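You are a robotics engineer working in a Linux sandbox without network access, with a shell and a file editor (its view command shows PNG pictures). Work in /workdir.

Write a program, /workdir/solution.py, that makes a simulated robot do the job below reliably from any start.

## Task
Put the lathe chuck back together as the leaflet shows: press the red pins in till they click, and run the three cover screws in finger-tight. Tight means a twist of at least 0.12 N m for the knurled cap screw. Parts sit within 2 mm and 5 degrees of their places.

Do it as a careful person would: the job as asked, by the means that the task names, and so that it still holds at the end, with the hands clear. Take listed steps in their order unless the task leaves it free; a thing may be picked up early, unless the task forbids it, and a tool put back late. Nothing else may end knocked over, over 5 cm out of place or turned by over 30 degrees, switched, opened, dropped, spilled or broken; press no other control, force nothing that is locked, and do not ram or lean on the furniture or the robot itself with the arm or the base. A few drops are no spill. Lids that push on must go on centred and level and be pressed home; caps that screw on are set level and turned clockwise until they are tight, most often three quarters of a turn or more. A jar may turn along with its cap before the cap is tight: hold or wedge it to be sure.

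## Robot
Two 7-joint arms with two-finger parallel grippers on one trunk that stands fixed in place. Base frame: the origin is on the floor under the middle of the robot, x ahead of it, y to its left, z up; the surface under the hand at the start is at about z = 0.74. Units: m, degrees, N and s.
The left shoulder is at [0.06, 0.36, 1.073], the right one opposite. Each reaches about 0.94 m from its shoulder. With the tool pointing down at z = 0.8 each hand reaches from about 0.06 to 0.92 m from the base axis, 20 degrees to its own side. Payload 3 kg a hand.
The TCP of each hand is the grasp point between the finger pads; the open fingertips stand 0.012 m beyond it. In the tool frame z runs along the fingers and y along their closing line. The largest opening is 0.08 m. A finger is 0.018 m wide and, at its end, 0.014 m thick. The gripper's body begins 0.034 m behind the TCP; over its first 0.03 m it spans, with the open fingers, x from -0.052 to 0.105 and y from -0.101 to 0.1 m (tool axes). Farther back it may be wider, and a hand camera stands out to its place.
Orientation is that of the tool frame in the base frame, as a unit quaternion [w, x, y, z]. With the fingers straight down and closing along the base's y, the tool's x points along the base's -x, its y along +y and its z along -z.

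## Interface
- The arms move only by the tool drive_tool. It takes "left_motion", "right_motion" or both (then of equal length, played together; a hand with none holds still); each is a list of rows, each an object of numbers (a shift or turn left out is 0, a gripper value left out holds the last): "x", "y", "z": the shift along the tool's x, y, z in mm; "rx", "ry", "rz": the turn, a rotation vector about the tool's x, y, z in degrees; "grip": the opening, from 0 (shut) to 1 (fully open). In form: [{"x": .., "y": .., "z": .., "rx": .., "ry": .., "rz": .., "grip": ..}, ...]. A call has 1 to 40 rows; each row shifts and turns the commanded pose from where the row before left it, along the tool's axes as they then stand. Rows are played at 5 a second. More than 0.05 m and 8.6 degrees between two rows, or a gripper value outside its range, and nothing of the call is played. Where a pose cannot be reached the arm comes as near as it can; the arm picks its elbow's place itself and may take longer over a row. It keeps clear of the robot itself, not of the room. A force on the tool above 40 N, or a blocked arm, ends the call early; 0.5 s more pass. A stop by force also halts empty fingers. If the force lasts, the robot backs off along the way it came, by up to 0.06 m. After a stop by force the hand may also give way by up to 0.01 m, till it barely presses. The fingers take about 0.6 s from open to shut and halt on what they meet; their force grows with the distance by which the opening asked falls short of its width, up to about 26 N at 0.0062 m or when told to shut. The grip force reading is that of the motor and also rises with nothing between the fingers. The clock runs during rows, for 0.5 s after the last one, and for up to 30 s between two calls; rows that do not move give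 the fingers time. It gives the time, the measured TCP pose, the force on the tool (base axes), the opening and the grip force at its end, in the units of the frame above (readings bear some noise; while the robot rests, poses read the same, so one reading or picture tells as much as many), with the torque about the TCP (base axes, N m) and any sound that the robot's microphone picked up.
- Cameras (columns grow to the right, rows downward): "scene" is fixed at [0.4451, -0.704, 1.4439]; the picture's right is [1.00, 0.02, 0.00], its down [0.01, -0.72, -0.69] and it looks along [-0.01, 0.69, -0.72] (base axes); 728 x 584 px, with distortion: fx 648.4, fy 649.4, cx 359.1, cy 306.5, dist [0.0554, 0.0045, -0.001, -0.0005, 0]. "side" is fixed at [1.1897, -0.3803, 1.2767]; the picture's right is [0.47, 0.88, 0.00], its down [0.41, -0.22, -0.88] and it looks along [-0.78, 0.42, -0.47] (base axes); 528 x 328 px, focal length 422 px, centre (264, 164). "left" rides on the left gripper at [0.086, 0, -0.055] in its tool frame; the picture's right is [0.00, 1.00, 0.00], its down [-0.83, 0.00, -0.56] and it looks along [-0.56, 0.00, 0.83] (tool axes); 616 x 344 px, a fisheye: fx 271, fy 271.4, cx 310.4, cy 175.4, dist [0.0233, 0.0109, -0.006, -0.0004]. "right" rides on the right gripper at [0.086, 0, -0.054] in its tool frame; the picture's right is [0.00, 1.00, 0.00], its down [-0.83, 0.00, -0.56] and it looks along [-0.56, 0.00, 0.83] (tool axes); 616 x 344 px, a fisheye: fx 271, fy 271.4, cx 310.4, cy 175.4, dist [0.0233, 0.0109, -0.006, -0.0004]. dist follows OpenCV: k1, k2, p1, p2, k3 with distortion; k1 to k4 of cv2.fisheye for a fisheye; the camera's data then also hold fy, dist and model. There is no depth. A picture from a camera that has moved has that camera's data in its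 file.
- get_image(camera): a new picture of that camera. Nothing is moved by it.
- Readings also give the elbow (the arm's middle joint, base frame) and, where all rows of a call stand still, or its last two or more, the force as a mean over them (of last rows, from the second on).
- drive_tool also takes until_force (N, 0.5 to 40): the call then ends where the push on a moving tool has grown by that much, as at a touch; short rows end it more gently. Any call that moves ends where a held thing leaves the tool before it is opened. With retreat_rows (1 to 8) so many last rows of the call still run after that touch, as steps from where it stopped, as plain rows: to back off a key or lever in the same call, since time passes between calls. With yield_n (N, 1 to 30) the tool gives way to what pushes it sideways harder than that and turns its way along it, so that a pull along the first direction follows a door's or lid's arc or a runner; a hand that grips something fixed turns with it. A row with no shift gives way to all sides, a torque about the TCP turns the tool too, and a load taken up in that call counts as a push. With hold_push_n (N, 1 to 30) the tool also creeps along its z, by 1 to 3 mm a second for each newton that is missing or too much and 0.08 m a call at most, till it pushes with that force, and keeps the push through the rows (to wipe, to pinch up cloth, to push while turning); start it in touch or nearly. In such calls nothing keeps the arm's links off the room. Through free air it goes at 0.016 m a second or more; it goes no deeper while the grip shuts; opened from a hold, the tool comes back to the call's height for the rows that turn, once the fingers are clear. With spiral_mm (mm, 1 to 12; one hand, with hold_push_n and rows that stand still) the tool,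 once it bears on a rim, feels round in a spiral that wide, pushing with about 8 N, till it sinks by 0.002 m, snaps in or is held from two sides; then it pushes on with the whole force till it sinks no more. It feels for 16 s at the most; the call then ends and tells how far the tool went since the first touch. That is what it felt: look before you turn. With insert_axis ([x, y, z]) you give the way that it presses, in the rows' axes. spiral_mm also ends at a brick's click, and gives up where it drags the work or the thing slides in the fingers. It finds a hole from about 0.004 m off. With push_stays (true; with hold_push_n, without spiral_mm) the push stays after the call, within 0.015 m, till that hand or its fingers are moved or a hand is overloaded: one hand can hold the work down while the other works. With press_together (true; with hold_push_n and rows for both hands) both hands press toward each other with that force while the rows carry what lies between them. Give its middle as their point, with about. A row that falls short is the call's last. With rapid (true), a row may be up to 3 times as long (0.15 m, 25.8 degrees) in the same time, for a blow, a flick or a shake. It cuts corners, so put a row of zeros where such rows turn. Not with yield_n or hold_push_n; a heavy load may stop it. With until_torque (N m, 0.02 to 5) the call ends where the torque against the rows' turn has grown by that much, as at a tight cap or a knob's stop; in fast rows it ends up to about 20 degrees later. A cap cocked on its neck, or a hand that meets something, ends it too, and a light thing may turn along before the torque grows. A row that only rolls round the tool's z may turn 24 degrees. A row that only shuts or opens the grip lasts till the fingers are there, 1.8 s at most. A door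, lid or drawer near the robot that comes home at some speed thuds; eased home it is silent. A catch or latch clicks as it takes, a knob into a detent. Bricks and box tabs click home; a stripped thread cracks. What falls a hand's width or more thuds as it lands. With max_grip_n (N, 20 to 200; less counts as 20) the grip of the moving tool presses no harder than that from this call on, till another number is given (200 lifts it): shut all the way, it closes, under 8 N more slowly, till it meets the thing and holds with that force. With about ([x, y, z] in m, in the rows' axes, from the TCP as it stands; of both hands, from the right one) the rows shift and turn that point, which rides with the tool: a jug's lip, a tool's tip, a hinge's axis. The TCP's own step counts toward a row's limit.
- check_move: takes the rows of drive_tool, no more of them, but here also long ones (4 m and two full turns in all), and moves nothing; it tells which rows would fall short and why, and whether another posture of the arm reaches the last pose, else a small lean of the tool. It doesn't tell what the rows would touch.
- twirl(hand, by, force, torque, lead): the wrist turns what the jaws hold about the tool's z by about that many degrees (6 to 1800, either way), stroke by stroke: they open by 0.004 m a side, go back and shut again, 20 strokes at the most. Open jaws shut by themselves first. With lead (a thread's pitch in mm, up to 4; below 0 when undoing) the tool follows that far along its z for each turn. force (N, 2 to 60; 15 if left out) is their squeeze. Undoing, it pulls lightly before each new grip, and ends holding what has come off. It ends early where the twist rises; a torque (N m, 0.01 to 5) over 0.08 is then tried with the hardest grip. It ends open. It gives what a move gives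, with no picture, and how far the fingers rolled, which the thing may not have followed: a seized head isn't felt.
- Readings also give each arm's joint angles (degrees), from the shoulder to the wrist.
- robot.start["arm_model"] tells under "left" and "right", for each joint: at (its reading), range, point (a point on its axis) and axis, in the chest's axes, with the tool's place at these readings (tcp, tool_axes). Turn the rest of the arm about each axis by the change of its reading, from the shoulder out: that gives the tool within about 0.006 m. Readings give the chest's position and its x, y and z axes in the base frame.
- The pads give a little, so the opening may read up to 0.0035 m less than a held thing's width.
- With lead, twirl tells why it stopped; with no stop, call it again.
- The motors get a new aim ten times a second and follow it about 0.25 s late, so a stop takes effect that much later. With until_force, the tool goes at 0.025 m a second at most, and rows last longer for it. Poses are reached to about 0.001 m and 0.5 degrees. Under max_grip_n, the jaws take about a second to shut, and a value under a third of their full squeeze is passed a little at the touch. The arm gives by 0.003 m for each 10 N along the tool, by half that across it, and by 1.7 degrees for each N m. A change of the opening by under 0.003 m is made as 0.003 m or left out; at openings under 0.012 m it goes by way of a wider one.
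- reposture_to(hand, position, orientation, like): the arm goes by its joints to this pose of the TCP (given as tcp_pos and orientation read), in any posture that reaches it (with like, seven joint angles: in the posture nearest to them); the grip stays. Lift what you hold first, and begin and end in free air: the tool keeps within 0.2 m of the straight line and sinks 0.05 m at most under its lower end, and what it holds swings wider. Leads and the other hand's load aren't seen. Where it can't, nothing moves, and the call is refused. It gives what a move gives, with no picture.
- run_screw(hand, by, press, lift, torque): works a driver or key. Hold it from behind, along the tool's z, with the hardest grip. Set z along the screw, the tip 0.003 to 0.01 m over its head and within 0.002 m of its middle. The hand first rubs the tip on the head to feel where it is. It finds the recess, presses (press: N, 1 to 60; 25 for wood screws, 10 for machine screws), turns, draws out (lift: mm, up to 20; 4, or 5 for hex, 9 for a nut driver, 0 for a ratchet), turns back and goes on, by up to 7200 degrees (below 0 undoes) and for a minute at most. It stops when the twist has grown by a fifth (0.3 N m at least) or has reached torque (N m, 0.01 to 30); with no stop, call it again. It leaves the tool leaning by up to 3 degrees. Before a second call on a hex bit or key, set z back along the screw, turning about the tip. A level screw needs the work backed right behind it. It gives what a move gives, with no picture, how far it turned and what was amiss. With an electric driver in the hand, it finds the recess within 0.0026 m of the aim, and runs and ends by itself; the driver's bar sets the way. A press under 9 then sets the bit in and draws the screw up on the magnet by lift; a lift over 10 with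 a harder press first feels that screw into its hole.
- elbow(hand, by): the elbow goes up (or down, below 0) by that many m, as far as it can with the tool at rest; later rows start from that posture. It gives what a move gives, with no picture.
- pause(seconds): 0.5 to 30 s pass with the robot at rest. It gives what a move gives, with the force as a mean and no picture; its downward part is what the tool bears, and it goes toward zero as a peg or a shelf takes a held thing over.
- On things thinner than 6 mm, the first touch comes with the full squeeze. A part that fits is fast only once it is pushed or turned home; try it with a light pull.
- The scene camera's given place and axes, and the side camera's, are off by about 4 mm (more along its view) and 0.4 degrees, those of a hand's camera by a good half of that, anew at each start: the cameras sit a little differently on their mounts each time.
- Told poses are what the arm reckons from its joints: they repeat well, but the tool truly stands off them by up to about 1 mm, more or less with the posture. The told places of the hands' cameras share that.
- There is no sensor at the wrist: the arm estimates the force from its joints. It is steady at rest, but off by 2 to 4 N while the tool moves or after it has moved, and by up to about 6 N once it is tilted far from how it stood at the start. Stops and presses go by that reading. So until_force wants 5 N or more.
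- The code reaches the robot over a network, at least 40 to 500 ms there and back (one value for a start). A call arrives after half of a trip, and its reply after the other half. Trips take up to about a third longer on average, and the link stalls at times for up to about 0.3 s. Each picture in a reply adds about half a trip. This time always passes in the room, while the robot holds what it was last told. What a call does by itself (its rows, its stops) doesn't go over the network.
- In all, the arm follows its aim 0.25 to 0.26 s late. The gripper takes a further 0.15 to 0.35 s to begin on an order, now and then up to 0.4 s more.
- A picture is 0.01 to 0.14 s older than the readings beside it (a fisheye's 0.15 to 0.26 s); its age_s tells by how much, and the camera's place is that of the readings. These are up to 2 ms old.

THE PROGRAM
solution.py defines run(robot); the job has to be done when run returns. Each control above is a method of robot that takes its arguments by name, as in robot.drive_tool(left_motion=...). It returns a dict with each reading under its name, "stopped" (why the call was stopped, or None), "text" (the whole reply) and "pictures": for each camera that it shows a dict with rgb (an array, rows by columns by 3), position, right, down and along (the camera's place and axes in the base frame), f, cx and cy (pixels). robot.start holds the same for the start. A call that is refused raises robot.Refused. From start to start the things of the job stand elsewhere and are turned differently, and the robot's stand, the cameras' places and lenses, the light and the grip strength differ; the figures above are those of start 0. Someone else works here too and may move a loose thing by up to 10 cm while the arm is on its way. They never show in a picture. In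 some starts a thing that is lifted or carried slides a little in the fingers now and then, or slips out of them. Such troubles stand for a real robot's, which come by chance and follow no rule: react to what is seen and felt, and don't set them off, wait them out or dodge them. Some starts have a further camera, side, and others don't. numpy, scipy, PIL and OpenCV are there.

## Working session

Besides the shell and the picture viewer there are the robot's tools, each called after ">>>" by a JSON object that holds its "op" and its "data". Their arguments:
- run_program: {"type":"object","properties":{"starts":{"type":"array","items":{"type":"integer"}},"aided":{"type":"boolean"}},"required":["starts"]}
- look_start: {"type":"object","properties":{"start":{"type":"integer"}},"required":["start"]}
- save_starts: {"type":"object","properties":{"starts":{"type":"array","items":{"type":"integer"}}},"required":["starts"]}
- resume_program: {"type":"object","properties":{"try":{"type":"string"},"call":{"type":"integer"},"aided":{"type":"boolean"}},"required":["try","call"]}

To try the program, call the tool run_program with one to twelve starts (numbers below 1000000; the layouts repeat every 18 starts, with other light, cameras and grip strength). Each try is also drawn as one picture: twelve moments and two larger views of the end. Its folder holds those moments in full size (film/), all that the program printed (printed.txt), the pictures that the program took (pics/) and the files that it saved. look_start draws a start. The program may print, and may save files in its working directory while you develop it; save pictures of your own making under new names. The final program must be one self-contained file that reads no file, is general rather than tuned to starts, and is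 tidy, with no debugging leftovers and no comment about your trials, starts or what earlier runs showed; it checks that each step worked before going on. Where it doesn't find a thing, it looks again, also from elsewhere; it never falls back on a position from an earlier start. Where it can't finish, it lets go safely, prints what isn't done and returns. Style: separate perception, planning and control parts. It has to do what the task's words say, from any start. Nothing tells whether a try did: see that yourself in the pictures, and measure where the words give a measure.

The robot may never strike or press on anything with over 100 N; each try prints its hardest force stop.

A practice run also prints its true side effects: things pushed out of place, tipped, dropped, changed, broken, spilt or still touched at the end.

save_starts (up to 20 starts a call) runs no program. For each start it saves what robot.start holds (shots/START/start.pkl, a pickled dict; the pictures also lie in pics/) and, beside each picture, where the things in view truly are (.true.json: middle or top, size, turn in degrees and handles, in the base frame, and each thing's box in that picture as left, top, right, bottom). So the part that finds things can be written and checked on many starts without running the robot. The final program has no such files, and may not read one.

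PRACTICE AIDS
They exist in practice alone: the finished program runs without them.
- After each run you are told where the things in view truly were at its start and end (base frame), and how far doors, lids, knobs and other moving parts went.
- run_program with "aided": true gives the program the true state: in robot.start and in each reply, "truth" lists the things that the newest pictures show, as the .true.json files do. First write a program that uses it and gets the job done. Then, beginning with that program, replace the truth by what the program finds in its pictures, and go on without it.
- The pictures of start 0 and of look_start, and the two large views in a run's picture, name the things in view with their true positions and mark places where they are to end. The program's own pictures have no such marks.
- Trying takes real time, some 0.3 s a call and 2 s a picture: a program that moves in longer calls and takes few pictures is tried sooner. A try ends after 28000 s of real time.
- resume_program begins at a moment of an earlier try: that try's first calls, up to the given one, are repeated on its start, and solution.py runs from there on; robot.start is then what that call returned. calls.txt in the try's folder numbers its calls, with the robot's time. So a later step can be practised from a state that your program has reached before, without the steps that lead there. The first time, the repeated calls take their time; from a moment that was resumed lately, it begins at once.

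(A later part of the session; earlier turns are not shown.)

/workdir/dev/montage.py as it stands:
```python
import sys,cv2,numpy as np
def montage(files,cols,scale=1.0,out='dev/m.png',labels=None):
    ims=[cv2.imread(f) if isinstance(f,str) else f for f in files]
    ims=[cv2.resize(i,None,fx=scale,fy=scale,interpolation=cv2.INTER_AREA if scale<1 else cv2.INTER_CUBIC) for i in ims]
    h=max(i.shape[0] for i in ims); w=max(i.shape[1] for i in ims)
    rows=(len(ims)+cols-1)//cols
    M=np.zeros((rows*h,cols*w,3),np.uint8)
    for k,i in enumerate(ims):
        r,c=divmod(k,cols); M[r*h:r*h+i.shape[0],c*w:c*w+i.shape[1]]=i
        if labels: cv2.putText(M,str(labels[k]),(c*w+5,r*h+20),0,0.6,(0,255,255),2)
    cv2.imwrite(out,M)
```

```bash
cd /workdir && cat src/d_scene.py
```

```text
# ======================================================================================================
# Perception: what stands where on the table
# ======================================================================================================

class Part:
    """A part of the job, where it was last seen, and whether it has been put in its place."""

    def __init__(self, shape, pose, fitted=False):
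        self.shape, self.pose, self.fitted = shape, pose, fitted

    @property
    def centre(self):
        return apply(self.pose, self.shape.middle * Z)


class Scene:
    """The chuck (from the middle of its rim), the parts block, the leaflet and the parts."""

    def __init__(self):
        self.chuck = self.block = self.leaflet = self.free_table = None
        self.back_wall = 900.0  # the x beyond which the bench's back and its shelves stand
        self.parts = []
        self.dismissed = []  # (shape, place) where a close look found no such part
        self.troubles = []  # places where fetching a part went wrong
        self.misses = []  # tool poses in which the fingers got no hold

    def loose(self, shape):
        return [part for part in self.parts if part.shape is shape and not part.fitted]

    def trouble_with(self, part):
        return sum(level_distance(part.centre, spot) < 20 for spot in self.troubles)

    def easiest(self, shape):
        """The loose part of this kind that has given the least trouble and lies nearest to the chuck."""
        return min(self.loose(shape),
                   key=lambda part: (self.trouble_with(part), level_distance(part.centre, place(self.chuck))))

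    def support(self, points):
        """The height of the table, chuck or block under the points."""
        height = np.full(np.shape(points)[:-1], TABLE)
        if self.chuck is not None:
            discs = [part for part in self.parts if part.fitted and isinstance(part.shape, Disc)]
            for part in [Part(CHUCK, self.chuck)] + discs:
                top = part.shape.top_at(level_distance(points, place(part.pose)))
                height = np.maximum(height, part.pose[2, 3] + top)
        if self.block is not None:
            local = apply(inverse(self.block), points)
            over = (np.abs(local[..., :2]) < np.array(BLOCK_SIZE) / 2).all(-1)
            height = np.where(over, TABLE + np.where(local[..., 0] > BLOCK_RISER, *BLOCK_STEPS[::-1]), height)
        return height

    def clearance(self, points, ignore=()):
        """The distance from each point to the nearest thing that stands on the table, up to about 60 mm.
        Until the table has been seen, the leaflet may stand anywhere on its far side."""
        flat = points.reshape(-1, 3)
        room = np.minimum(self.back_wall - flat[:, 0], 200)
        if self.chuck is None:
            room = np.minimum(room, np.maximum(flat[:, 2] - TABLE - LEAFLET_SIZE[2], 450 - flat[:, 0]))
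        for pose, extent, distance in self.obstacles(ignore):
            near = np.flatnonzero((flat[:, 2] < pose[2, 3] + extent + 60)
                                  & (np.abs(flat[:, :2] - place(pose)[:2]) < extent + 60).all(1))
            if len(near):
                room[near] = np.minimum(room[near], distance(apply(inverse(pose), flat[near])))
        return room.reshape(points.shape[:-1])

    def sight(self, eyes, target, ignore=()):
        """How far the line of sight from each eye to the target keeps from the things on the table."""
        line = target + np.linspace(0.06, 0.7, 22)[:, None] * (eyes - target)[..., None, :]
        return self.clearance(line, ignore).min(-1)

    def over_chuck(self, point, margin=0.0):
        return self.chuck is not None and level_distance(point, place(self.chuck)) < RIM_RADIUS + margin

    def obstacles(self, ignore):
        if self.chuck is not None:
            yield self.chuck, PLATE_RADIUS, chuck_distance
        if self.block is not None:
            yield self.block, BLOCK_SIZE[1], block_distance
        if self.leaflet is not None:
            yield self.leaflet, LEAFLET_SIZE[2], leaflet_distance
        for part in self.parts:
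            if part not in ignore:
                yield part.pose, max(part.shape.radius, part.shape.tip), part.shape.distance


def chuck_distance(points):
    clamps = [box_distance(apply(turn(Z, -angle), points), (RIM_RADIUS, -8, PLATE_TOP), (97, 8, PLATE_TOP + 12))
              for angle in SCREW_ANGLES]
    return np.min(clamps + [tube_distance(points, -RIM_HEIGHT, PLATE_TOP, PLATE_RADIUS),
                            tube_distance(points, PLATE_TOP, CAVITY_FLOOR, RIM_RADIUS),
                            tube_distance(points, PLATE_TOP, 0, RIM_RADIUS, CAVITY_RADIUS),
                            tube_distance(points, PLATE_TOP, HUB_TOP, HUB_RADIUS)], 0)


def block_distance(points):
    x, y = np.array(BLOCK_SIZE) / 2
    rails = [box_distance(points, (-69, side - 11, 0), (-38, side + 11, RAIL_HEIGHT)) for side in CRADLE_PLACES]
    return np.min(rails + [box_distance(points, (-x, -y, 0), (x, y, BLOCK_STEPS[0])),
                           box_distance(points, (BLOCK_RISER, -y, 0), (x, y, BLOCK_STEPS[1]))], 0)


def leaflet_distance(points):
    half, height = LEAFLET_SIZE[0] / 2, LEAFLET_SIZE[2]
    off_face = ((np.abs(points[:, 0]) - half) * height + points[:, 2] * half) / np.hypot(half, height)
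    return np.max([off_face, np.abs(points[:, 1]) - LEAFLET_SIZE[1] / 2, points[:, 2] - height], 0) - 2


def hull_mask(view, points):
    mask = np.zeros(view.rgb.shape[:2], np.uint8)
    cv2.fillConvexPoly(mask, cv2.convexHull(view.project(points).round().astype(np.int32)), 1)
    return mask


def hidden_mask(view, scene):
    """Where the fingers, the leaflet and the chuck's body hide the table in a picture."""
    rows, columns = np.indices(view.rgb.shape[:2])
    tip = view.project(apply(view.tool, vector(PAD_HALF, view.opening / 2 - 6, FINGERTIP + 4)))
    mask = ((rows > tip[1]) & (np.abs(columns - view.centre[0]) > tip[0] - view.centre[0])).astype(np.uint8)
    if scene.chuck is not None:
        rim = (RIM_RADIUS + 3) * heading(np.arange(0, 360, 10))
        mask |= hull_mask(view, apply(scene.chuck, np.vstack([rim + 2 * Z, rim + (PLATE_TOP + 12) * Z])))
    if scene.leaflet is not None:
        depth, width, height = LEAFLET_SIZE
        up, side = combinations(np.linspace(0, 1, 8), (-1, 1))
        for along in np.linspace(-width / 2 + 17, width / 2 - 17, 11):
            mask |= hull_mask(view, apply(scene.leaflet, np.vstack(
                [vector(side * (depth / 2 * (1 - up) + 5), along + end, up * (height + 6)) for end in (-23, 23)])))
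    return mask


class Chart:
    """The views laid together as seen from straight above, and how far each cell looks like each kind of surface."""
    CELL = 2.5
    GRID = vector(*np.meshgrid(np.arange(150, 1150, CELL), np.arange(-720, 720, CELL), indexing="ij"))

    def __init__(self, views, scene, height):
        self.points = self.GRID + vector(z=height)
        total, weights = 0, 1e-6
        for view in views:
            pixels, sight = view.project(self.points), place(view.pose) - self.points
            seen = view.in_picture(pixels) & (view.sample(pixels, hidden_mask(view, scene) * np.float32(1)) == 0)
            tone = tone_of(view.rgb)
            around = cv2.medianBlur(np.clip(45 * tone[..., 2], 0, 255).astype(np.uint8), 41) / np.float32(45)
            layers = view.sample(pixels, np.dstack([tone, tone[..., 2] - around]))
            layers[..., :3] -= self.table_tone(layers[seen][:, :3])
            weight = seen * (400 * sight[..., 2] / (sight ** 2).sum(-1)) ** 4
            total, weights = total + layers * weight[..., None], weights + weight
        red, blue, light, contrast = np.moveaxis(total / weights[..., None], -1, 0)
        warm = ramp(red - blue, 0.10, 0.22)
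        self.table = (weights > 1e-3) * (1 - warm) * ramp(-red - blue, 0.42, 0.22) * ramp(light, -0.9, -0.5)
        on_table = self.table_top()
        red, blue, contrast, warm = red * on_table, blue * on_table, contrast * on_table, warm * on_table
        self.red = ramp(red + blue, 0.2, 0.6)
        self.green = ramp(-red - blue, 0.22, 0.42)
        self.orange = ramp(np.minimum(red, -blue), 0.22, 0.36)
        self.beige = ramp(-blue, 0.21, 0.27) * ramp(red, 0.08, 0.16) * (1 - self.orange)
        self.grey = warm * ramp(-blue, 0.29, 0.23) * (1 - self.red)
        self.pale, self.dusky = self.grey * ramp(light, -0.6, -0.2), self.grey * ramp(light, 0.1, -0.25)
        self.dark = ramp(contrast, -0.15, -0.65) * (1 - self.red) * (1 - self.green) * (1 - self.orange)
        self.table *= on_table * (1 - self.dark)

    def table_top(self):
        """The cells within the table's outline."""
        solid = cv2.morphologyEx((self.table > 0.5).astype(np.uint8), cv2.MORPH_OPEN, np.ones((15, 15), np.uint8))
        if solid.any():
            cv2.fillConvexPoly(solid, cv2.convexHull(cv2.findNonZero(solid)), 1)
        return solid

    @staticmethod
    def table_tone(tones):
        """The table is the large, bright, blue surface."""
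        tones = tones[tones[:, 2] > np.percentile(tones[:, 2], 90) - 0.9]
        blueness = tones[:, 1] - tones[:, 0]
        return np.median(tones[blueness > np.percentile(blueness, 92) - 0.14], 0)

    def mean(self, layer, region, extent, yaw=0.0):
        """The mean of a layer over a region, given as a test of (x, y), laid on every cell in turn."""
        steps = np.arange(-int(extent / self.CELL), int(extent / self.CELL) + 1) * self.CELL
        local = apply(turn(Z, -yaw), vector(*np.meshgrid(steps, steps, indexing="ij")))
        kernel = region(local[..., 0], local[..., 1]).astype(np.float32)
        return cv2.filter2D(layer.astype(np.float32), -1, kernel / kernel.sum(), borderType=cv2.BORDER_CONSTANT)

    def ring_mean(self, layer, inner, outer):
        return self.mean(layer, lambda x, y: (np.hypot(x, y) >= inner) & (np.hypot(x, y) <= outer), outer)

    def box_mean(self, layer, x_range, half_width, yaw):
        return self.mean(layer, lambda x, y: (x >= x_range[0]) & (x <= x_range[1]) & (np.abs(y) <= half_width),
                         np.hypot(np.abs(x_range).max(), half_width), yaw)

    def peaks(self, score_at, least, count, apart, yaws=(0.0,)):
        """The best places by a score that may depend on the yaw, as poses on the chart's surface."""
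        scores = np.array([score_at(yaw) for yaw in yaws[:len(yaws) if count > 0 else 1]])
        best, found = scores.max(0), []
        while len(found) < count and best.max() > least:
            cell = np.unravel_index(best.argmax(), best.shape)
            found.append(upright(self.points[cell], yaws[scores[:, cell[0], cell[1]].argmax()]))
            best[level_distance(self.points, self.points[cell]) < apart] = 0
        return found


ON_TABLE = (8, 8, 0.5, 0.01, 0.01, 5)


def likeliest(shape, views, guesses, known, reach):
    """The best of some guesses at a thing on the table, or where it was known to be if none of them fits."""
    guesses = list(guesses) + ([] if known is None else [known])
    fit = best_fit(shape, views, guesses, ON_TABLE, reach) if guesses else None
    return fit.pose if fit and fit.score > shape.least_score else known


def find_leaflet(views, chart, known):
    front, half = -LEAFLET_SIZE[0] / 2, LEAFLET_SIZE[1] / 2

    def score(yaw):
        foot = chart.box_mean(chart.pale, (front, front + 40), half, yaw)
        return 2 * foot - chart.box_mean(chart.pale, (front - 30, front + 40), half + 30, yaw) - 0.5
    guesses = [peak @ shift(y=along) for peak in chart.peaks(score, 0.25, 2, 80, np.arange(-40, 41, 4))
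               for along in range(-60, 61, 20)]
    return likeliest(LEAFLET, views, guesses, known, 8)


def find_block(views, chart, known):
    x, y = np.array(BLOCK_SIZE) / 2
    peaks = chart.peaks(lambda yaw: chart.box_mean(chart.beige, (-x, x), y, yaw), 0.45, 1, 1, range(0, 180, 6))
    guesses = [raised(peak, TABLE - peak[2, 3]) @ turn(Z, yaw) for peak in peaks for yaw in (0, 180, -4, 176, 4, 184)]
    return likeliest(BLOCK, views, guesses, known, 5)


def find_chuck(views, scene):
    chart = Chart(views, scene, TABLE + RIM_HEIGHT)
    score = chart.ring_mean(chart.pale, 50, RIM_RADIUS) - chart.ring_mean(chart.pale, 105, 135)
    guesses = [peak @ shift(*nudge) @ turn(Z, yaw) for peak in chart.peaks(lambda _: score, 0.25, 2, 100)
               for nudge in ((0, 0), (12, 0), (-12, 0), (0, 12), (0, -12)) for yaw in (0, 30)]
    if not guesses:
        return None
    centred = best_fit(CHUCK, views, guesses, (10, 10, 1, 0.01, 0.01, 5), reach=7)
    fit = best_fit(CHUCK, views, centred.pose @ turn(Z, np.arange(0, 120, 5)), (2, 2, 1, 0.01, 0.01, 3), reach=2.5)
    return fit.pose if fit.score > 0.17 else None


def cradles(block):
    """The poses in which the block's three cradles hold a pinion."""
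    return block @ lying(vector(-66.3, CRADLE_PLACES, CRADLE_HEIGHT), 0)


def find_discs(views, chart, wanted):
    def band(layer, inner, outer):
        return chart.ring_mean(layer, inner, outer) - chart.ring_mean(layer, outer + 7, outer + 16)

    shining = np.maximum(chart.orange, chart.beige)
    scores = {GEAR: lambda: band(np.maximum(chart.dusky, 0.6 * chart.grey), 24, 47),
              RING: lambda: np.maximum(band(chart.orange, 20, 26),
                                       band(shining, 20, 26) - chart.ring_mean(shining, 0, 14)),
              COVER: lambda: chart.ring_mean(chart.green, 18, 50)}
    for shape in wanted:
        yaws = np.arange(0, 120, 12) if shape is COVER else [0]
        guesses = [raised(peak, -7) @ turn(Z, yaw)
                   for peak in chart.peaks(lambda _: scores[shape](), 0.2, 3, 60) for yaw in yaws]
        fit = best_fit(shape, views, guesses, (6, 6, 3, 3, 3, 6)) if guesses else None
        if fit and fit.score > shape.least_score:
            yield Part(shape, fit.pose)


def find_rods(chart, scene, wanted):
    """The likeliest places of the pinions, pins and screws. A close look has to tell how each one lies."""
    def away_from(parts, gap):
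        return np.min([np.ones(chart.points.shape[:2])] + [
            part.shape.distance(apply(inverse(part.pose), chart.points)) > gap for part in parts], 0)

    def guesses(shape, score_at, least, apart, yaws=(0.0,)):
        doubt = 0.6 ** sum(level_distance(chart.points, spot) < 12 for kind, spot in scene.dismissed if kind is shape)
        count = wanted.get(shape, 0) - sum(part.shape is shape for part in found)
        return [Part(shape, lying(place(peak), yaw_of(peak)) @ shift(z=-shape.middle))
                for peak in chart.peaks(lambda yaw: doubt * clear * score_at(yaw), least, count, apart, yaws)]

    plain = chuck_distance(apply(inverse(scene.chuck), chart.points)) > 3
    steel, found = np.maximum(chart.grey, chart.dark), []
    if scene.block is not None:
        cradled = [Part(PINION, pose) for pose in cradles(scene.block)]
        found += [part for part in cradled if steel[away_from([part], -1) == 0].mean() > 0.55]
        plain = plain * away_from(cradled, 9)
        on_block = apply(inverse(scene.block), chart.points)[..., :2]
        off_outline = np.abs((np.abs(on_block) - np.array(BLOCK_SIZE) / 2).max(-1))
        steel = np.where(off_outline < 9, chart.dark, steel)
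        for hole in apply(scene.block, BLOCK_HOLES):
            plain = plain * (level_distance(chart.points, hole) > 7)
    bare = np.maximum(chart.table, scene.support(chart.points) > TABLE)
    clear = away_from(scene.parts, 3) * ramp(chart.ring_mean(bare, 14, 45), 0.25, 0.5)
    clear *= chart.points[..., 0] < scene.back_wall - 30
    bar = steel * away_from(found, 9) * (level_distance(chart.points, place(scene.chuck)) > PLATE_RADIUS + 2)
    standing = 0.3 * ramp(chart.ring_mean(bar * plain * (1 - chart.red), 0, 8), 0.2, 0.7)
    found += guesses(PINION, lambda yaw: np.maximum(
        1.3 * chart.box_mean(bar, (-21, 21), 7, yaw) - 0.8 * chart.box_mean(bar, (-32, 32), 20, yaw), standing),
        0.15, 35, range(0, 180, 15))
    dark = chart.dark * plain * away_from(found, 4)
    found += guesses(PIN, lambda _: chart.ring_mean(chart.red, 0, 5), 0.12, 14)
    return found + guesses(SCREW, lambda _: chart.ring_mean(dark, 0, 8) - chart.ring_mean(dark, 18, 26) / 2, 0.15, 18)


def read_scene(scene, views, wanted):
    """Brings the scene up to date from overview pictures. `wanted` tells how many of each part are still loose."""
    known, scene.leaflet = scene.leaflet, None
    chart = Chart(views, scene, TABLE)
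    scene.leaflet = find_leaflet(views, chart, known)
    if scene.chuck is None:
        scene.back_wall = max((chart.table_top() * chart.points[..., 0]).max() - 20, scene.back_wall)
        scene.chuck = find_chuck(views, scene)
    if scene.chuck is None:
        return
    scene.block = find_block(views, Chart(views, scene, TABLE + np.mean(BLOCK_STEPS)), scene.block)
    chart = Chart(views, scene, scene.support(Chart.GRID) + 7)
    scene.free_table = chart.points[chart.ring_mean(chart.table, 0, 45) > 0.93] * [1, 1, 0] + TABLE * Z
    scene.parts = [part for part in scene.parts if part.fitted or scene.over_chuck(part.centre)]
    scene.parts += find_discs(views, chart, [shape for shape in (GEAR, RING, COVER) if shape in wanted])
    scene.parts += find_rods(chart, scene, wanted)
```

```bash
cd /workdir && ls runs | tr '\n' ' ' && echo && ls runs/036_start10802 && head -30 runs/036_start10802/printed.txt && sed -n 110,165p runs/036_start10802/calls.txt | cut -c1-220
```

```text
002_start0 003_start0 004_start0 005_start0 006_start0 007_start0 008_start0 009_start0 010_start0 012_start11 012_start16 012_start5 012_start6 012_start7 012_start9 015_start11 015_start16 015_start5 015_start6 015_start8 015_start9 016_start0 017_start0 018_start0 019_start0 020_start1 020_start11 020_start16 020_start17 020_start2 020_start3 020_start4 020_start5 020_start6 020_start7 020_start8 020_start9 021_start10 021_start12 021_start13 021_start14 021_start15 021_start16 021_start17 021_start2 021_start3 021_start5 021_start6 021_start8 022_start1800 022_start1801 022_start1803 022_start1805 022_start1806 022_start1807 022_start1809 022_start1811 022_start1812 022_start1815 022_start1816 022_start1817 023_start1817 024_start1817 025_start1811 025_start1817 026_start1811 026_start1817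 027_start1800 027_start1817 028_start3602 028_start3604 028_start3608 028_start3610 029_start3602 029_start3608 030_start3604 030_start3608 031_start3601 031_start3605 031_start3607 031_start3609 031_start3611 031_start3613 031_start3614 031_start3616 032_start7200 032_start7202 032_start7203 032_start7204 032_start7206 032_start7208 032_start7210 032_start7212 032_start7215 032_start7217 034_start1 034_start11 034_start14 034_start3 034_start6 034_start8 035_start0 035_start13 035_start16 035_start2 035_start5 035_start9 036_start10800 036_start10801 036_start10802 036_start10803 036_start10805 036_start10807 036_start10809 036_start10811 036_start10812 036_start10813 036_start10814 036_start10816 
calls.txt
film
film.png
pics
printed.txt
solution.py
Setback with the pinion: the pinion slipped out of the fingers.
Setback with the pinion: it is not where it was seen.
Setback with the pinion: it is not where it was seen.
Setback with the pinion: it is not where it was seen.
Setback with the pinion: it is not where it was seen.
Setback with the pinion: it is not where it was seen.
Setback with the pinion: it is not where it was seen.
Setback with the pinion: it is not where it was seen.
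Setback with the pinion: it is not where it was seen.
Setback with the pinion: it is not where it was seen.
Setback with the pinion: it is not where it was seen.
Not done: the pinion at 240 degrees round the chuck.
Not done: the red pin at 0 degrees round the chuck.
Not done: the red pin at 120 degrees round the chuck.
Not done: the red pin at 240 degrees round the chuck.
Not done: the cover at 60 degrees round the chuck.
Not done: the screw at 60 degrees round the chuck.
Not done: the screw at 180 degrees round the chuck.
Not done: the screw at 300 degrees round the chuck.
110 226.5 s drive_tool
111 230.2 s drive_tool
112 231.6 s drive_tool
113 232.9 s drive_tool
114 234.3 s drive_tool
115 237.8 s drive_tool
116 239.1 s drive_tool
117 240.5 s drive_tool
118 241.9 s drive_tool
119 243.6 s drive_tool
120 246.1 s reposture_to
121 246.4 s get_image
122 250.6 s reposture_to
123 250.8 s get_image
124 256.8 s drive_tool
125 260.6 s reposture_to
126 260.8 s get_image
127 263.5 s drive_tool
128 265.5 s drive_tool
129 266.8 s drive_tool
130 268.3 s drive_tool
131 270.8 s reposture_to
132 272.1 s drive_tool
133 274.1 s reposture_to
134 274.3 s get_image
135 277.2 s reposture_to
136 277.4 s get_image
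137 281.2 s reposture_to
138 282.9 s drive_tool
139 284.8 s reposture_to
140 285.1 s get_image
141 288.1 s reposture_to
142 288.3 s get_image
143 297.7 s reposture_to
144 299.1 s drive_tool
145 299.3 s get_image
146 302.9 s reposture_to
147 303.1 s get_image
148 309.8 s reposture_to
149 311.7 s reposture_to
150 312.0 s get_image
151 314.8 s reposture_to
152 315.1 s get_image
153 318.9 s reposture_to
154 321.6 s reposture_to
155 321.8 s get_image
156 325.4 s reposture_to
157 325.7 s get_image
158 335.7 s reposture_to
159 336.9 s drive_tool
160 337.1 s get_image
161 340.6 s reposture_to
162 340.8 s get_image
163 347.7 s reposture_to
164 350.4 s reposture_to
165 350.6 s get_image
```

```bash
cd /workdir && cat dev/core.py dev/lg.sh dev/tail.py dev/t_ring2.py dev/build.py; for d in runs/03[1-6]*; do echo "$d: $(grep -c slipped $d/printed.txt)"; done | grep -v ': 0'
```

```text
"""Loads src/*.py into one namespace for offline tests."""
import glob,json,sys,time
sys.path.insert(0,'/workdir/dev')
for _f in sorted(glob.glob('/workdir/src/*.py')): exec(compile(open(_f).read(),_f,'exec'))
from montage import montage
from lay import truth
np.set_printoptions(precision=2,suppress=True,linewidth=200)
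def told_camera_pose(picture):
    u, _, v = np.linalg.svd(np.array([picture["right"], picture["down"], picture["along"]], float).T)
    return frame(u @ v, 1000 * np.array(picture["position"]))
def pic(f):
    d=json.load(open(f[:-4]+'.json')); d['rgb']=cv2.imread(f)[...,::-1].copy(); return d
import pickle,functools
@functools.cache
def start_of(s): return pickle.load(open(f'/workdir/shots/{s}/start.pkl','rb'))
@functools.cache
def told_mount(s,h):
    st=start_of(s); q=st[h+'_orientation']; T=frame(Rotation.from_quat([*q[1:],q[0]]).as_matrix(),1000*np.array(st[h+'_tcp_pos']))
    return inverse(T)@told_camera_pose(st['pictures'][h])
@functools.cache
def true_mount(s,h): return calibrate_mount([view(f'/workdir/shots/{s}/pics/000_{h}.png',cal=False)]).pose
def view(f,opening=80.,cal=True):
    import re
    s=int(re.search(r'(?:shots/|_start)(\d+)/',f).group(1)); h='left' if 'left' in f.split('/')[-1] else 'right'; p=pic(f)
    v=View(p,told_camera_pose(p)@inverse(told_mount(s,h)),true_mount(s,h) if cal else told_mount(s,h),opening); v.file=f; return v
COL={0:(255,255,255),1:(0,255,255),2:(255,0,255),3:(255,255,0),4:(0,0,255),5:(0,255,0),6:(0,128,255)}
def overlay(v,items,size=360,margin=12,gamma=.75,box=None):
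    """items: (shape,pose) list; crops around the first"""
    pts=[];cols=[]
    for k,(sh,po) in enumerate(items):
        e=sh.outline(apply(inverse(po),place(v.pose))); P=apply(po,e.point); ok=v.sees(P); px=v.project(P)[ok]
        if k==0 and box is None:
            if not len(px): px=np.array([v.centre])
            c=(px.min(0)+px.max(0))/2; h=(px.max(0)-px.min(0)).max()/2+margin; box=(c,h)
        pts+=list(px); cols+=[(200,200,200) if a==b else COL[max(a,b) if min(a,b)==0 else a] for a,b in zip(e.inside[ok],e.outside[ok])]
    c,h=box; s=size/(2*h); M=np.array([[s,0,size/2-s*c[0]],[0,s,size/2-s*c[1]]])
    im=cv2.imread(v.file) if hasattr(v,'file') else v.rgb[...,::-1]
    im=cv2.warpAffine((255*(im/255.)**gamma).astype(np.uint8),M,(size,size),flags=cv2.INTER_CUBIC)
    for p,k in zip(pts,cols): cv2.circle(im,tuple(int(x) for x in np.round((M@np.r_[p,1])*16)),20,k,-1,cv2.LINE_AA,4)
    return im
def rim_report(shape,items,reach=3):
    """items: (view,pose). Per (z,r) circle: least-squares dz, dr."""
    G={}
    for v,po in items:
        m=match_edges(shape,po,v,reach)
        if not m: continue
        rad=unit(m.point*[1,1,0]); e=lambda d:((v.project(apply(po,m.point+d))-m.pixel)*m.normal).sum(1)
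        e0=e(0); J=np.stack([e(.1*Z)-e0,e(.1*rad)-e0],1)*10
        for p,j,r,w in zip(m.point,J,e0,m.weight):
            k=(round(p[2],2),round(np.hypot(*p[:2]),2))
            if any(abs(k[0]-z)<.01 and abs(k[1]-q)<.01 for z,q in zip(shape.z,shape.r)): G.setdefault(k,[]).append((*j,r,w))
    for k,a in sorted(G.items()):
        a=np.array(a); x=np.zeros(2)
        for _ in range(8):
            w=a[:,3]/(1+((a[:,:2]@x+a[:,2])/.7)**2); x=-np.linalg.solve((a[:,:2].T*w)@a[:,:2]+.05*np.eye(2),(a[:,:2].T*w)@a[:,2])
        print('  ',shape.name,(float(k[0]),float(k[1])),'->',np.array(k)+x,'n',len(a),'w',round(a[:,3].mean(),2))
class Run:
    def __init__(s,d):
        s.d=glob.glob(f'/workdir/runs/{d}*')[0] if not d.startswith('/') else d; s.rec=pickle.load(open(s.d+'/rec.pkl','rb'))
        s.files=[f for f in sorted(glob.glob(s.d+'/pics/*.png'),key=lambda f:int(f.split('/')[-1].split('_')[0])) if not f.split('/')[-1].startswith('000')]
        s.m={}; s.start=int(s.d.split('start')[-1].split('_')[0])
    def side(s,i): return 'left' if 'left' in s.files[i].split('/')[-1] else 'right'
    def view(s,i,mount=None,tool=None,opening='rec'):
        r=s.rec['views'][i]; v=View(pic(s.files[i]),r['tool'] if tool is None else tool,s.mount(s.side(i)) if mount is None else mount,r['opening'] if opening=='rec' else opening); v.file=s.files[i]; return v
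    def mount(s,side):
        if side not in s.m: s.m[side]=calibrate_mount([s.view(i,CAMERA_MOUNT) for i in [i for i in range(len(s.rec['views'])) if s.side(i)==side][:2]]).pose
        return s.m[side]
    def fit(s,k):
        f=s.rec['fits'][k]; return SHAPES[f['shape']],[s.view(i,m,t,o) for i,t,m,o in f['views']],f
SHAPES={sh.name:sh for sh in (PIN,SCREW,PINION,GEAR,RING,COVER,CHUCK,BLOCK,LEAFLET)}
#!/bin/bash
# lg.sh run from_time to_time : compact log (skips bulk single fits)
awk -v a=$2 -v b=$3 '{t=substr($0,1,6)+0} t>=a && t<=b' runs/$1/log.txt | awk '/FIT[0-9]+ .* moved \[/ {n++; last=$0; next} {if(n){ if(n<=2) print last; else print "   ..." n " fits"; n=0} print}' | cut -c1-${4:-190}


# ---- development hooks (not in the final program) ----
import pickle as _pk, time as _time, traceback as _tb
_REC={'views':[],'fits':[]}; _LOG=[]; _DEPTH=[0]; _LINK=[None]
np.set_printoptions(precision=2,suppress=True,linewidth=200)
def log(*a):
    t=_LINK[0].reply.get('time',0) if _LINK[0] else 0
    _LOG.append('%6.1f '%t+' '.join(str(round(float(x),2)) if isinstance(x,(float,np.floating)) else str(x) for x in a))
def _flush():
    open('log.txt','w').write('\n'.join(_LOG)+'\n'); _pk.dump(_REC,open('rec.pkl','wb'))
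_N=[0]
_call=Link.call
def _lcall(self,tool,**kw):
    _LINK[0]=self; _N[0]+=1
    try: r=_call(self,tool,**kw)
    except Setback as e: log('#%d'%_N[0],'REFUSED',tool,kw if tool!='drive_tool' else '',e); raise
    side=kw.get('hand') or ('left' if 'left_motion' in kw else 'right'); rows=kw.get(side+'_motion',[])
    opt={k:v for k,v in kw.items() if k not in ('left_motion','right_motion','hand','position','orientation','like','insert_axis')}
    import re
    extra=[re.sub(r'stopped in row (\d+) \(\w+ hand\): the (force on the tool changed|torque).*',r'STOP\1',l)[:200] for l in r['text'].split('\n') if l and not l.startswith(('left_','right_','time','chest','left joints','right joints','stops so far'))]
    log(' #%d'%_N[0],side[0],'J' if tool!='drive_tool' else 'g' if 'grip' in rows[0] else 'm%d'%len(rows),np.round(1000*np.array(r[side+'_tcp_pos']),1),'F',np.round(r[side+'_force'],1),'w',1000*r[side+'_width'],np.round(r[side+'_joint angles']).astype(int) if tool!='drive_tool' else 'j7 %d'%r[side+'_joint angles'][6],' '.join('%s=%s'%(k[-6:],v) for k,v in opt.items()),' | '.join(extra))
    return r
Link.call=_lcall
_TRUTH=[None]
def _look(self):
    r=self.link.robot.get_image(camera=self.side); _TRUTH[0]=r.get('truth')
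    v=View(r['pictures'][self.side],self.tool,self.mount,self.opening); _REC['views'][-1]['load']=self.load and (self.load[0].name,self.load[1]); return v
Arm.look=_look
_View=View.__init__
def _vinit(self,picture,tool,mount,opening):
    _View(self,picture,tool,mount,opening); _N[0]+=1; self.id=len(_REC['views'])
    _REC['views'].append(dict(call=_N[0],tool=tool,opening=opening,told=np.array([picture[k] for k in ('right','down','along','position')]),truth=_TRUTH[0]))
View.__init__=_vinit
def _wrapfit(fn):
    def f(shape,views,guess,spread,*a,**k):
        _DEPTH[0]+=1
        try: r=fn(shape,views,guess,spread,*a,**k)
        finally: _DEPTH[0]-=1
        if _DEPTH[0]==0:
            g=np.array(guess); one=g if g.ndim==2 else None
            _REC['fits'].append(dict(fn=fn.__name__,shape=shape.name,views=[(v.id,v.tool,v.mount,v.opening) for v in views],guess=g,spread=spread,a=a,k=k,pose=r.pose,score=r.score))
            log('FIT%d'%(len(_REC['fits'])-1),shape.name,'pics',[_REC['views'][v.id]['call'] for v in views],'at',place(r.pose),'axis',axis_of(r.pose),'score',r.score,'moved' if one is not None else '',difference(one,r.pose) if one is not None else '')
        return r
    return f
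fit_shape=_wrapfit(fit_shape); best_fit=_wrapfit(best_fit)
_sb=Setback.__init__
def _sbinit(self,*a): _sb(self,*a); log('SETBACK',*a)
Setback.__init__=_sbinit
_run=run
def run(robot):
    t=_time.process_time()
    try: _run(robot)
    except Exception: log(_tb.format_exc()); print(_tb.format_exc()[-900:])
    finally:
        _flush(); print('cpu %.0f'%(_time.process_time()-t),'calls',_N[0],'pics',len(_REC['views']))
_hh=Job.head_height
def _height(self,arm,seat,yaw):
    h=_hh(self,arm,seat,yaw); log('NOTE height',h); return h
Job.head_height=_height
_rel=Arm.release
def _release(self,o):
    t=_rel(self,o)
    if sys._getframe(1).f_code.co_name=='tighten': log('NOTE twist',t,sys._getframe(1).f_locals['length'])
    return t
import sys
Arm.release=_release
exec(open('/workdir/dev/core.py').read())
d='/workdir/runs/032_start7203/pics/'
V=lambda n:view(d+n+'.png')
sc=Scene(); sc.chuck=upright(vector(469.83,50.25,809.78),0.12)
vs=[V('023_left'),V('026_left')]
for sh in (GEAR,RING,COVER):
    t=time.time(); f=search_disc(sc,sh,vs,place(sc.chuck),72); print('empty',sh.name,f.score,time.time()-t, fit_shape(sh,vs,Seat(sh).pose(sc.chuck),np.full(6,1.5)).score)
vs=[V('108_left'),V('110_left')]
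f=search_disc(sc,GEAR,vs,place(sc.chuck),72); print('gear in',place(f.pose),f.score)
sc.parts.append(Part(GEAR,Seat(GEAR).pose(sc.chuck),True))
print('cover', search_disc(sc,COVER,vs,place(sc.chuck),72).score)
p=find_on_chuck(sc,RING,vs,Seat(RING).pose(sc.chuck)); print(p.centre,axis_of(p.pose))
sc.parts.append(p)
print(locate(sc,p,[V('113_left'),V('115_left')]),p.centre,axis_of(p.pose))
class R: start=start_of(7203)
R.start=dict(R.start)
J=Job(R); J.scene.__dict__.update(sc.__dict__); J.scene.leaflet=None
J.scene.free_table=vector(*combinations(np.arange(300,600,10),np.arange(250,450,10),[TABLE]))
for arms in ([J.left,J.right],[J.right]):
    t=time.time(); g=plan_grasp(J.planner,arms,p,Seat(RING)); print(g.arm.side,g.direct,g.width,g.opening,place(g.tool),axis_of(g.tool),axis_of(g.tool,1),time.time()-t, lowering((RING,inverse(g.tool)@p.pose),g.opening))
for pose in (lying(vector(500,300,766),30,0),upright(vector(500,300,740)),lying(vector(500,50,810),0,5)):
    q=Part(RING,pose); J.scene.parts=[J.scene.parts[0],q]
    g=plan_grasp(J.planner,[J.left],q,Seat(RING)); print(g.arm.side,g.direct,g.width,g.opening,place(g.tool),axis_of(g.tool),axis_of(g.tool,1), lowering((RING,inverse(g.tool)@q.pose),g.opening))
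import sys,glob
mode=sys.argv[1] if len(sys.argv)>1 else 'debug'
src=''.join(open(f).read() for f in sorted(glob.glob('/workdir/src/*.py'))).rstrip()+'\n'
if mode not in ('debug','final'): src+='\n\n'+open(f'/workdir/dev/{mode}.py').read()
if mode!='final': src+=open('/workdir/dev/tail.py').read()
compile(src,'solution.py','exec'); open('/workdir/solution.py','w').write(src); print(mode,src.count('\n'),'lines')
runs/031_start3601: 4
runs/031_start3605: 3
runs/031_start3609: 1
runs/032_start7200: 1
runs/032_start7203: 2
runs/032_start7208: 2
runs/032_start7215: 1
runs/034_start3: 2
runs/035_start16: 1
runs/035_start2: 1
runs/036_start10801: 3
runs/036_start10802: 1
runs/036_start10805: 2
runs/036_start10813: 2
runs/036_start10816: 2
```

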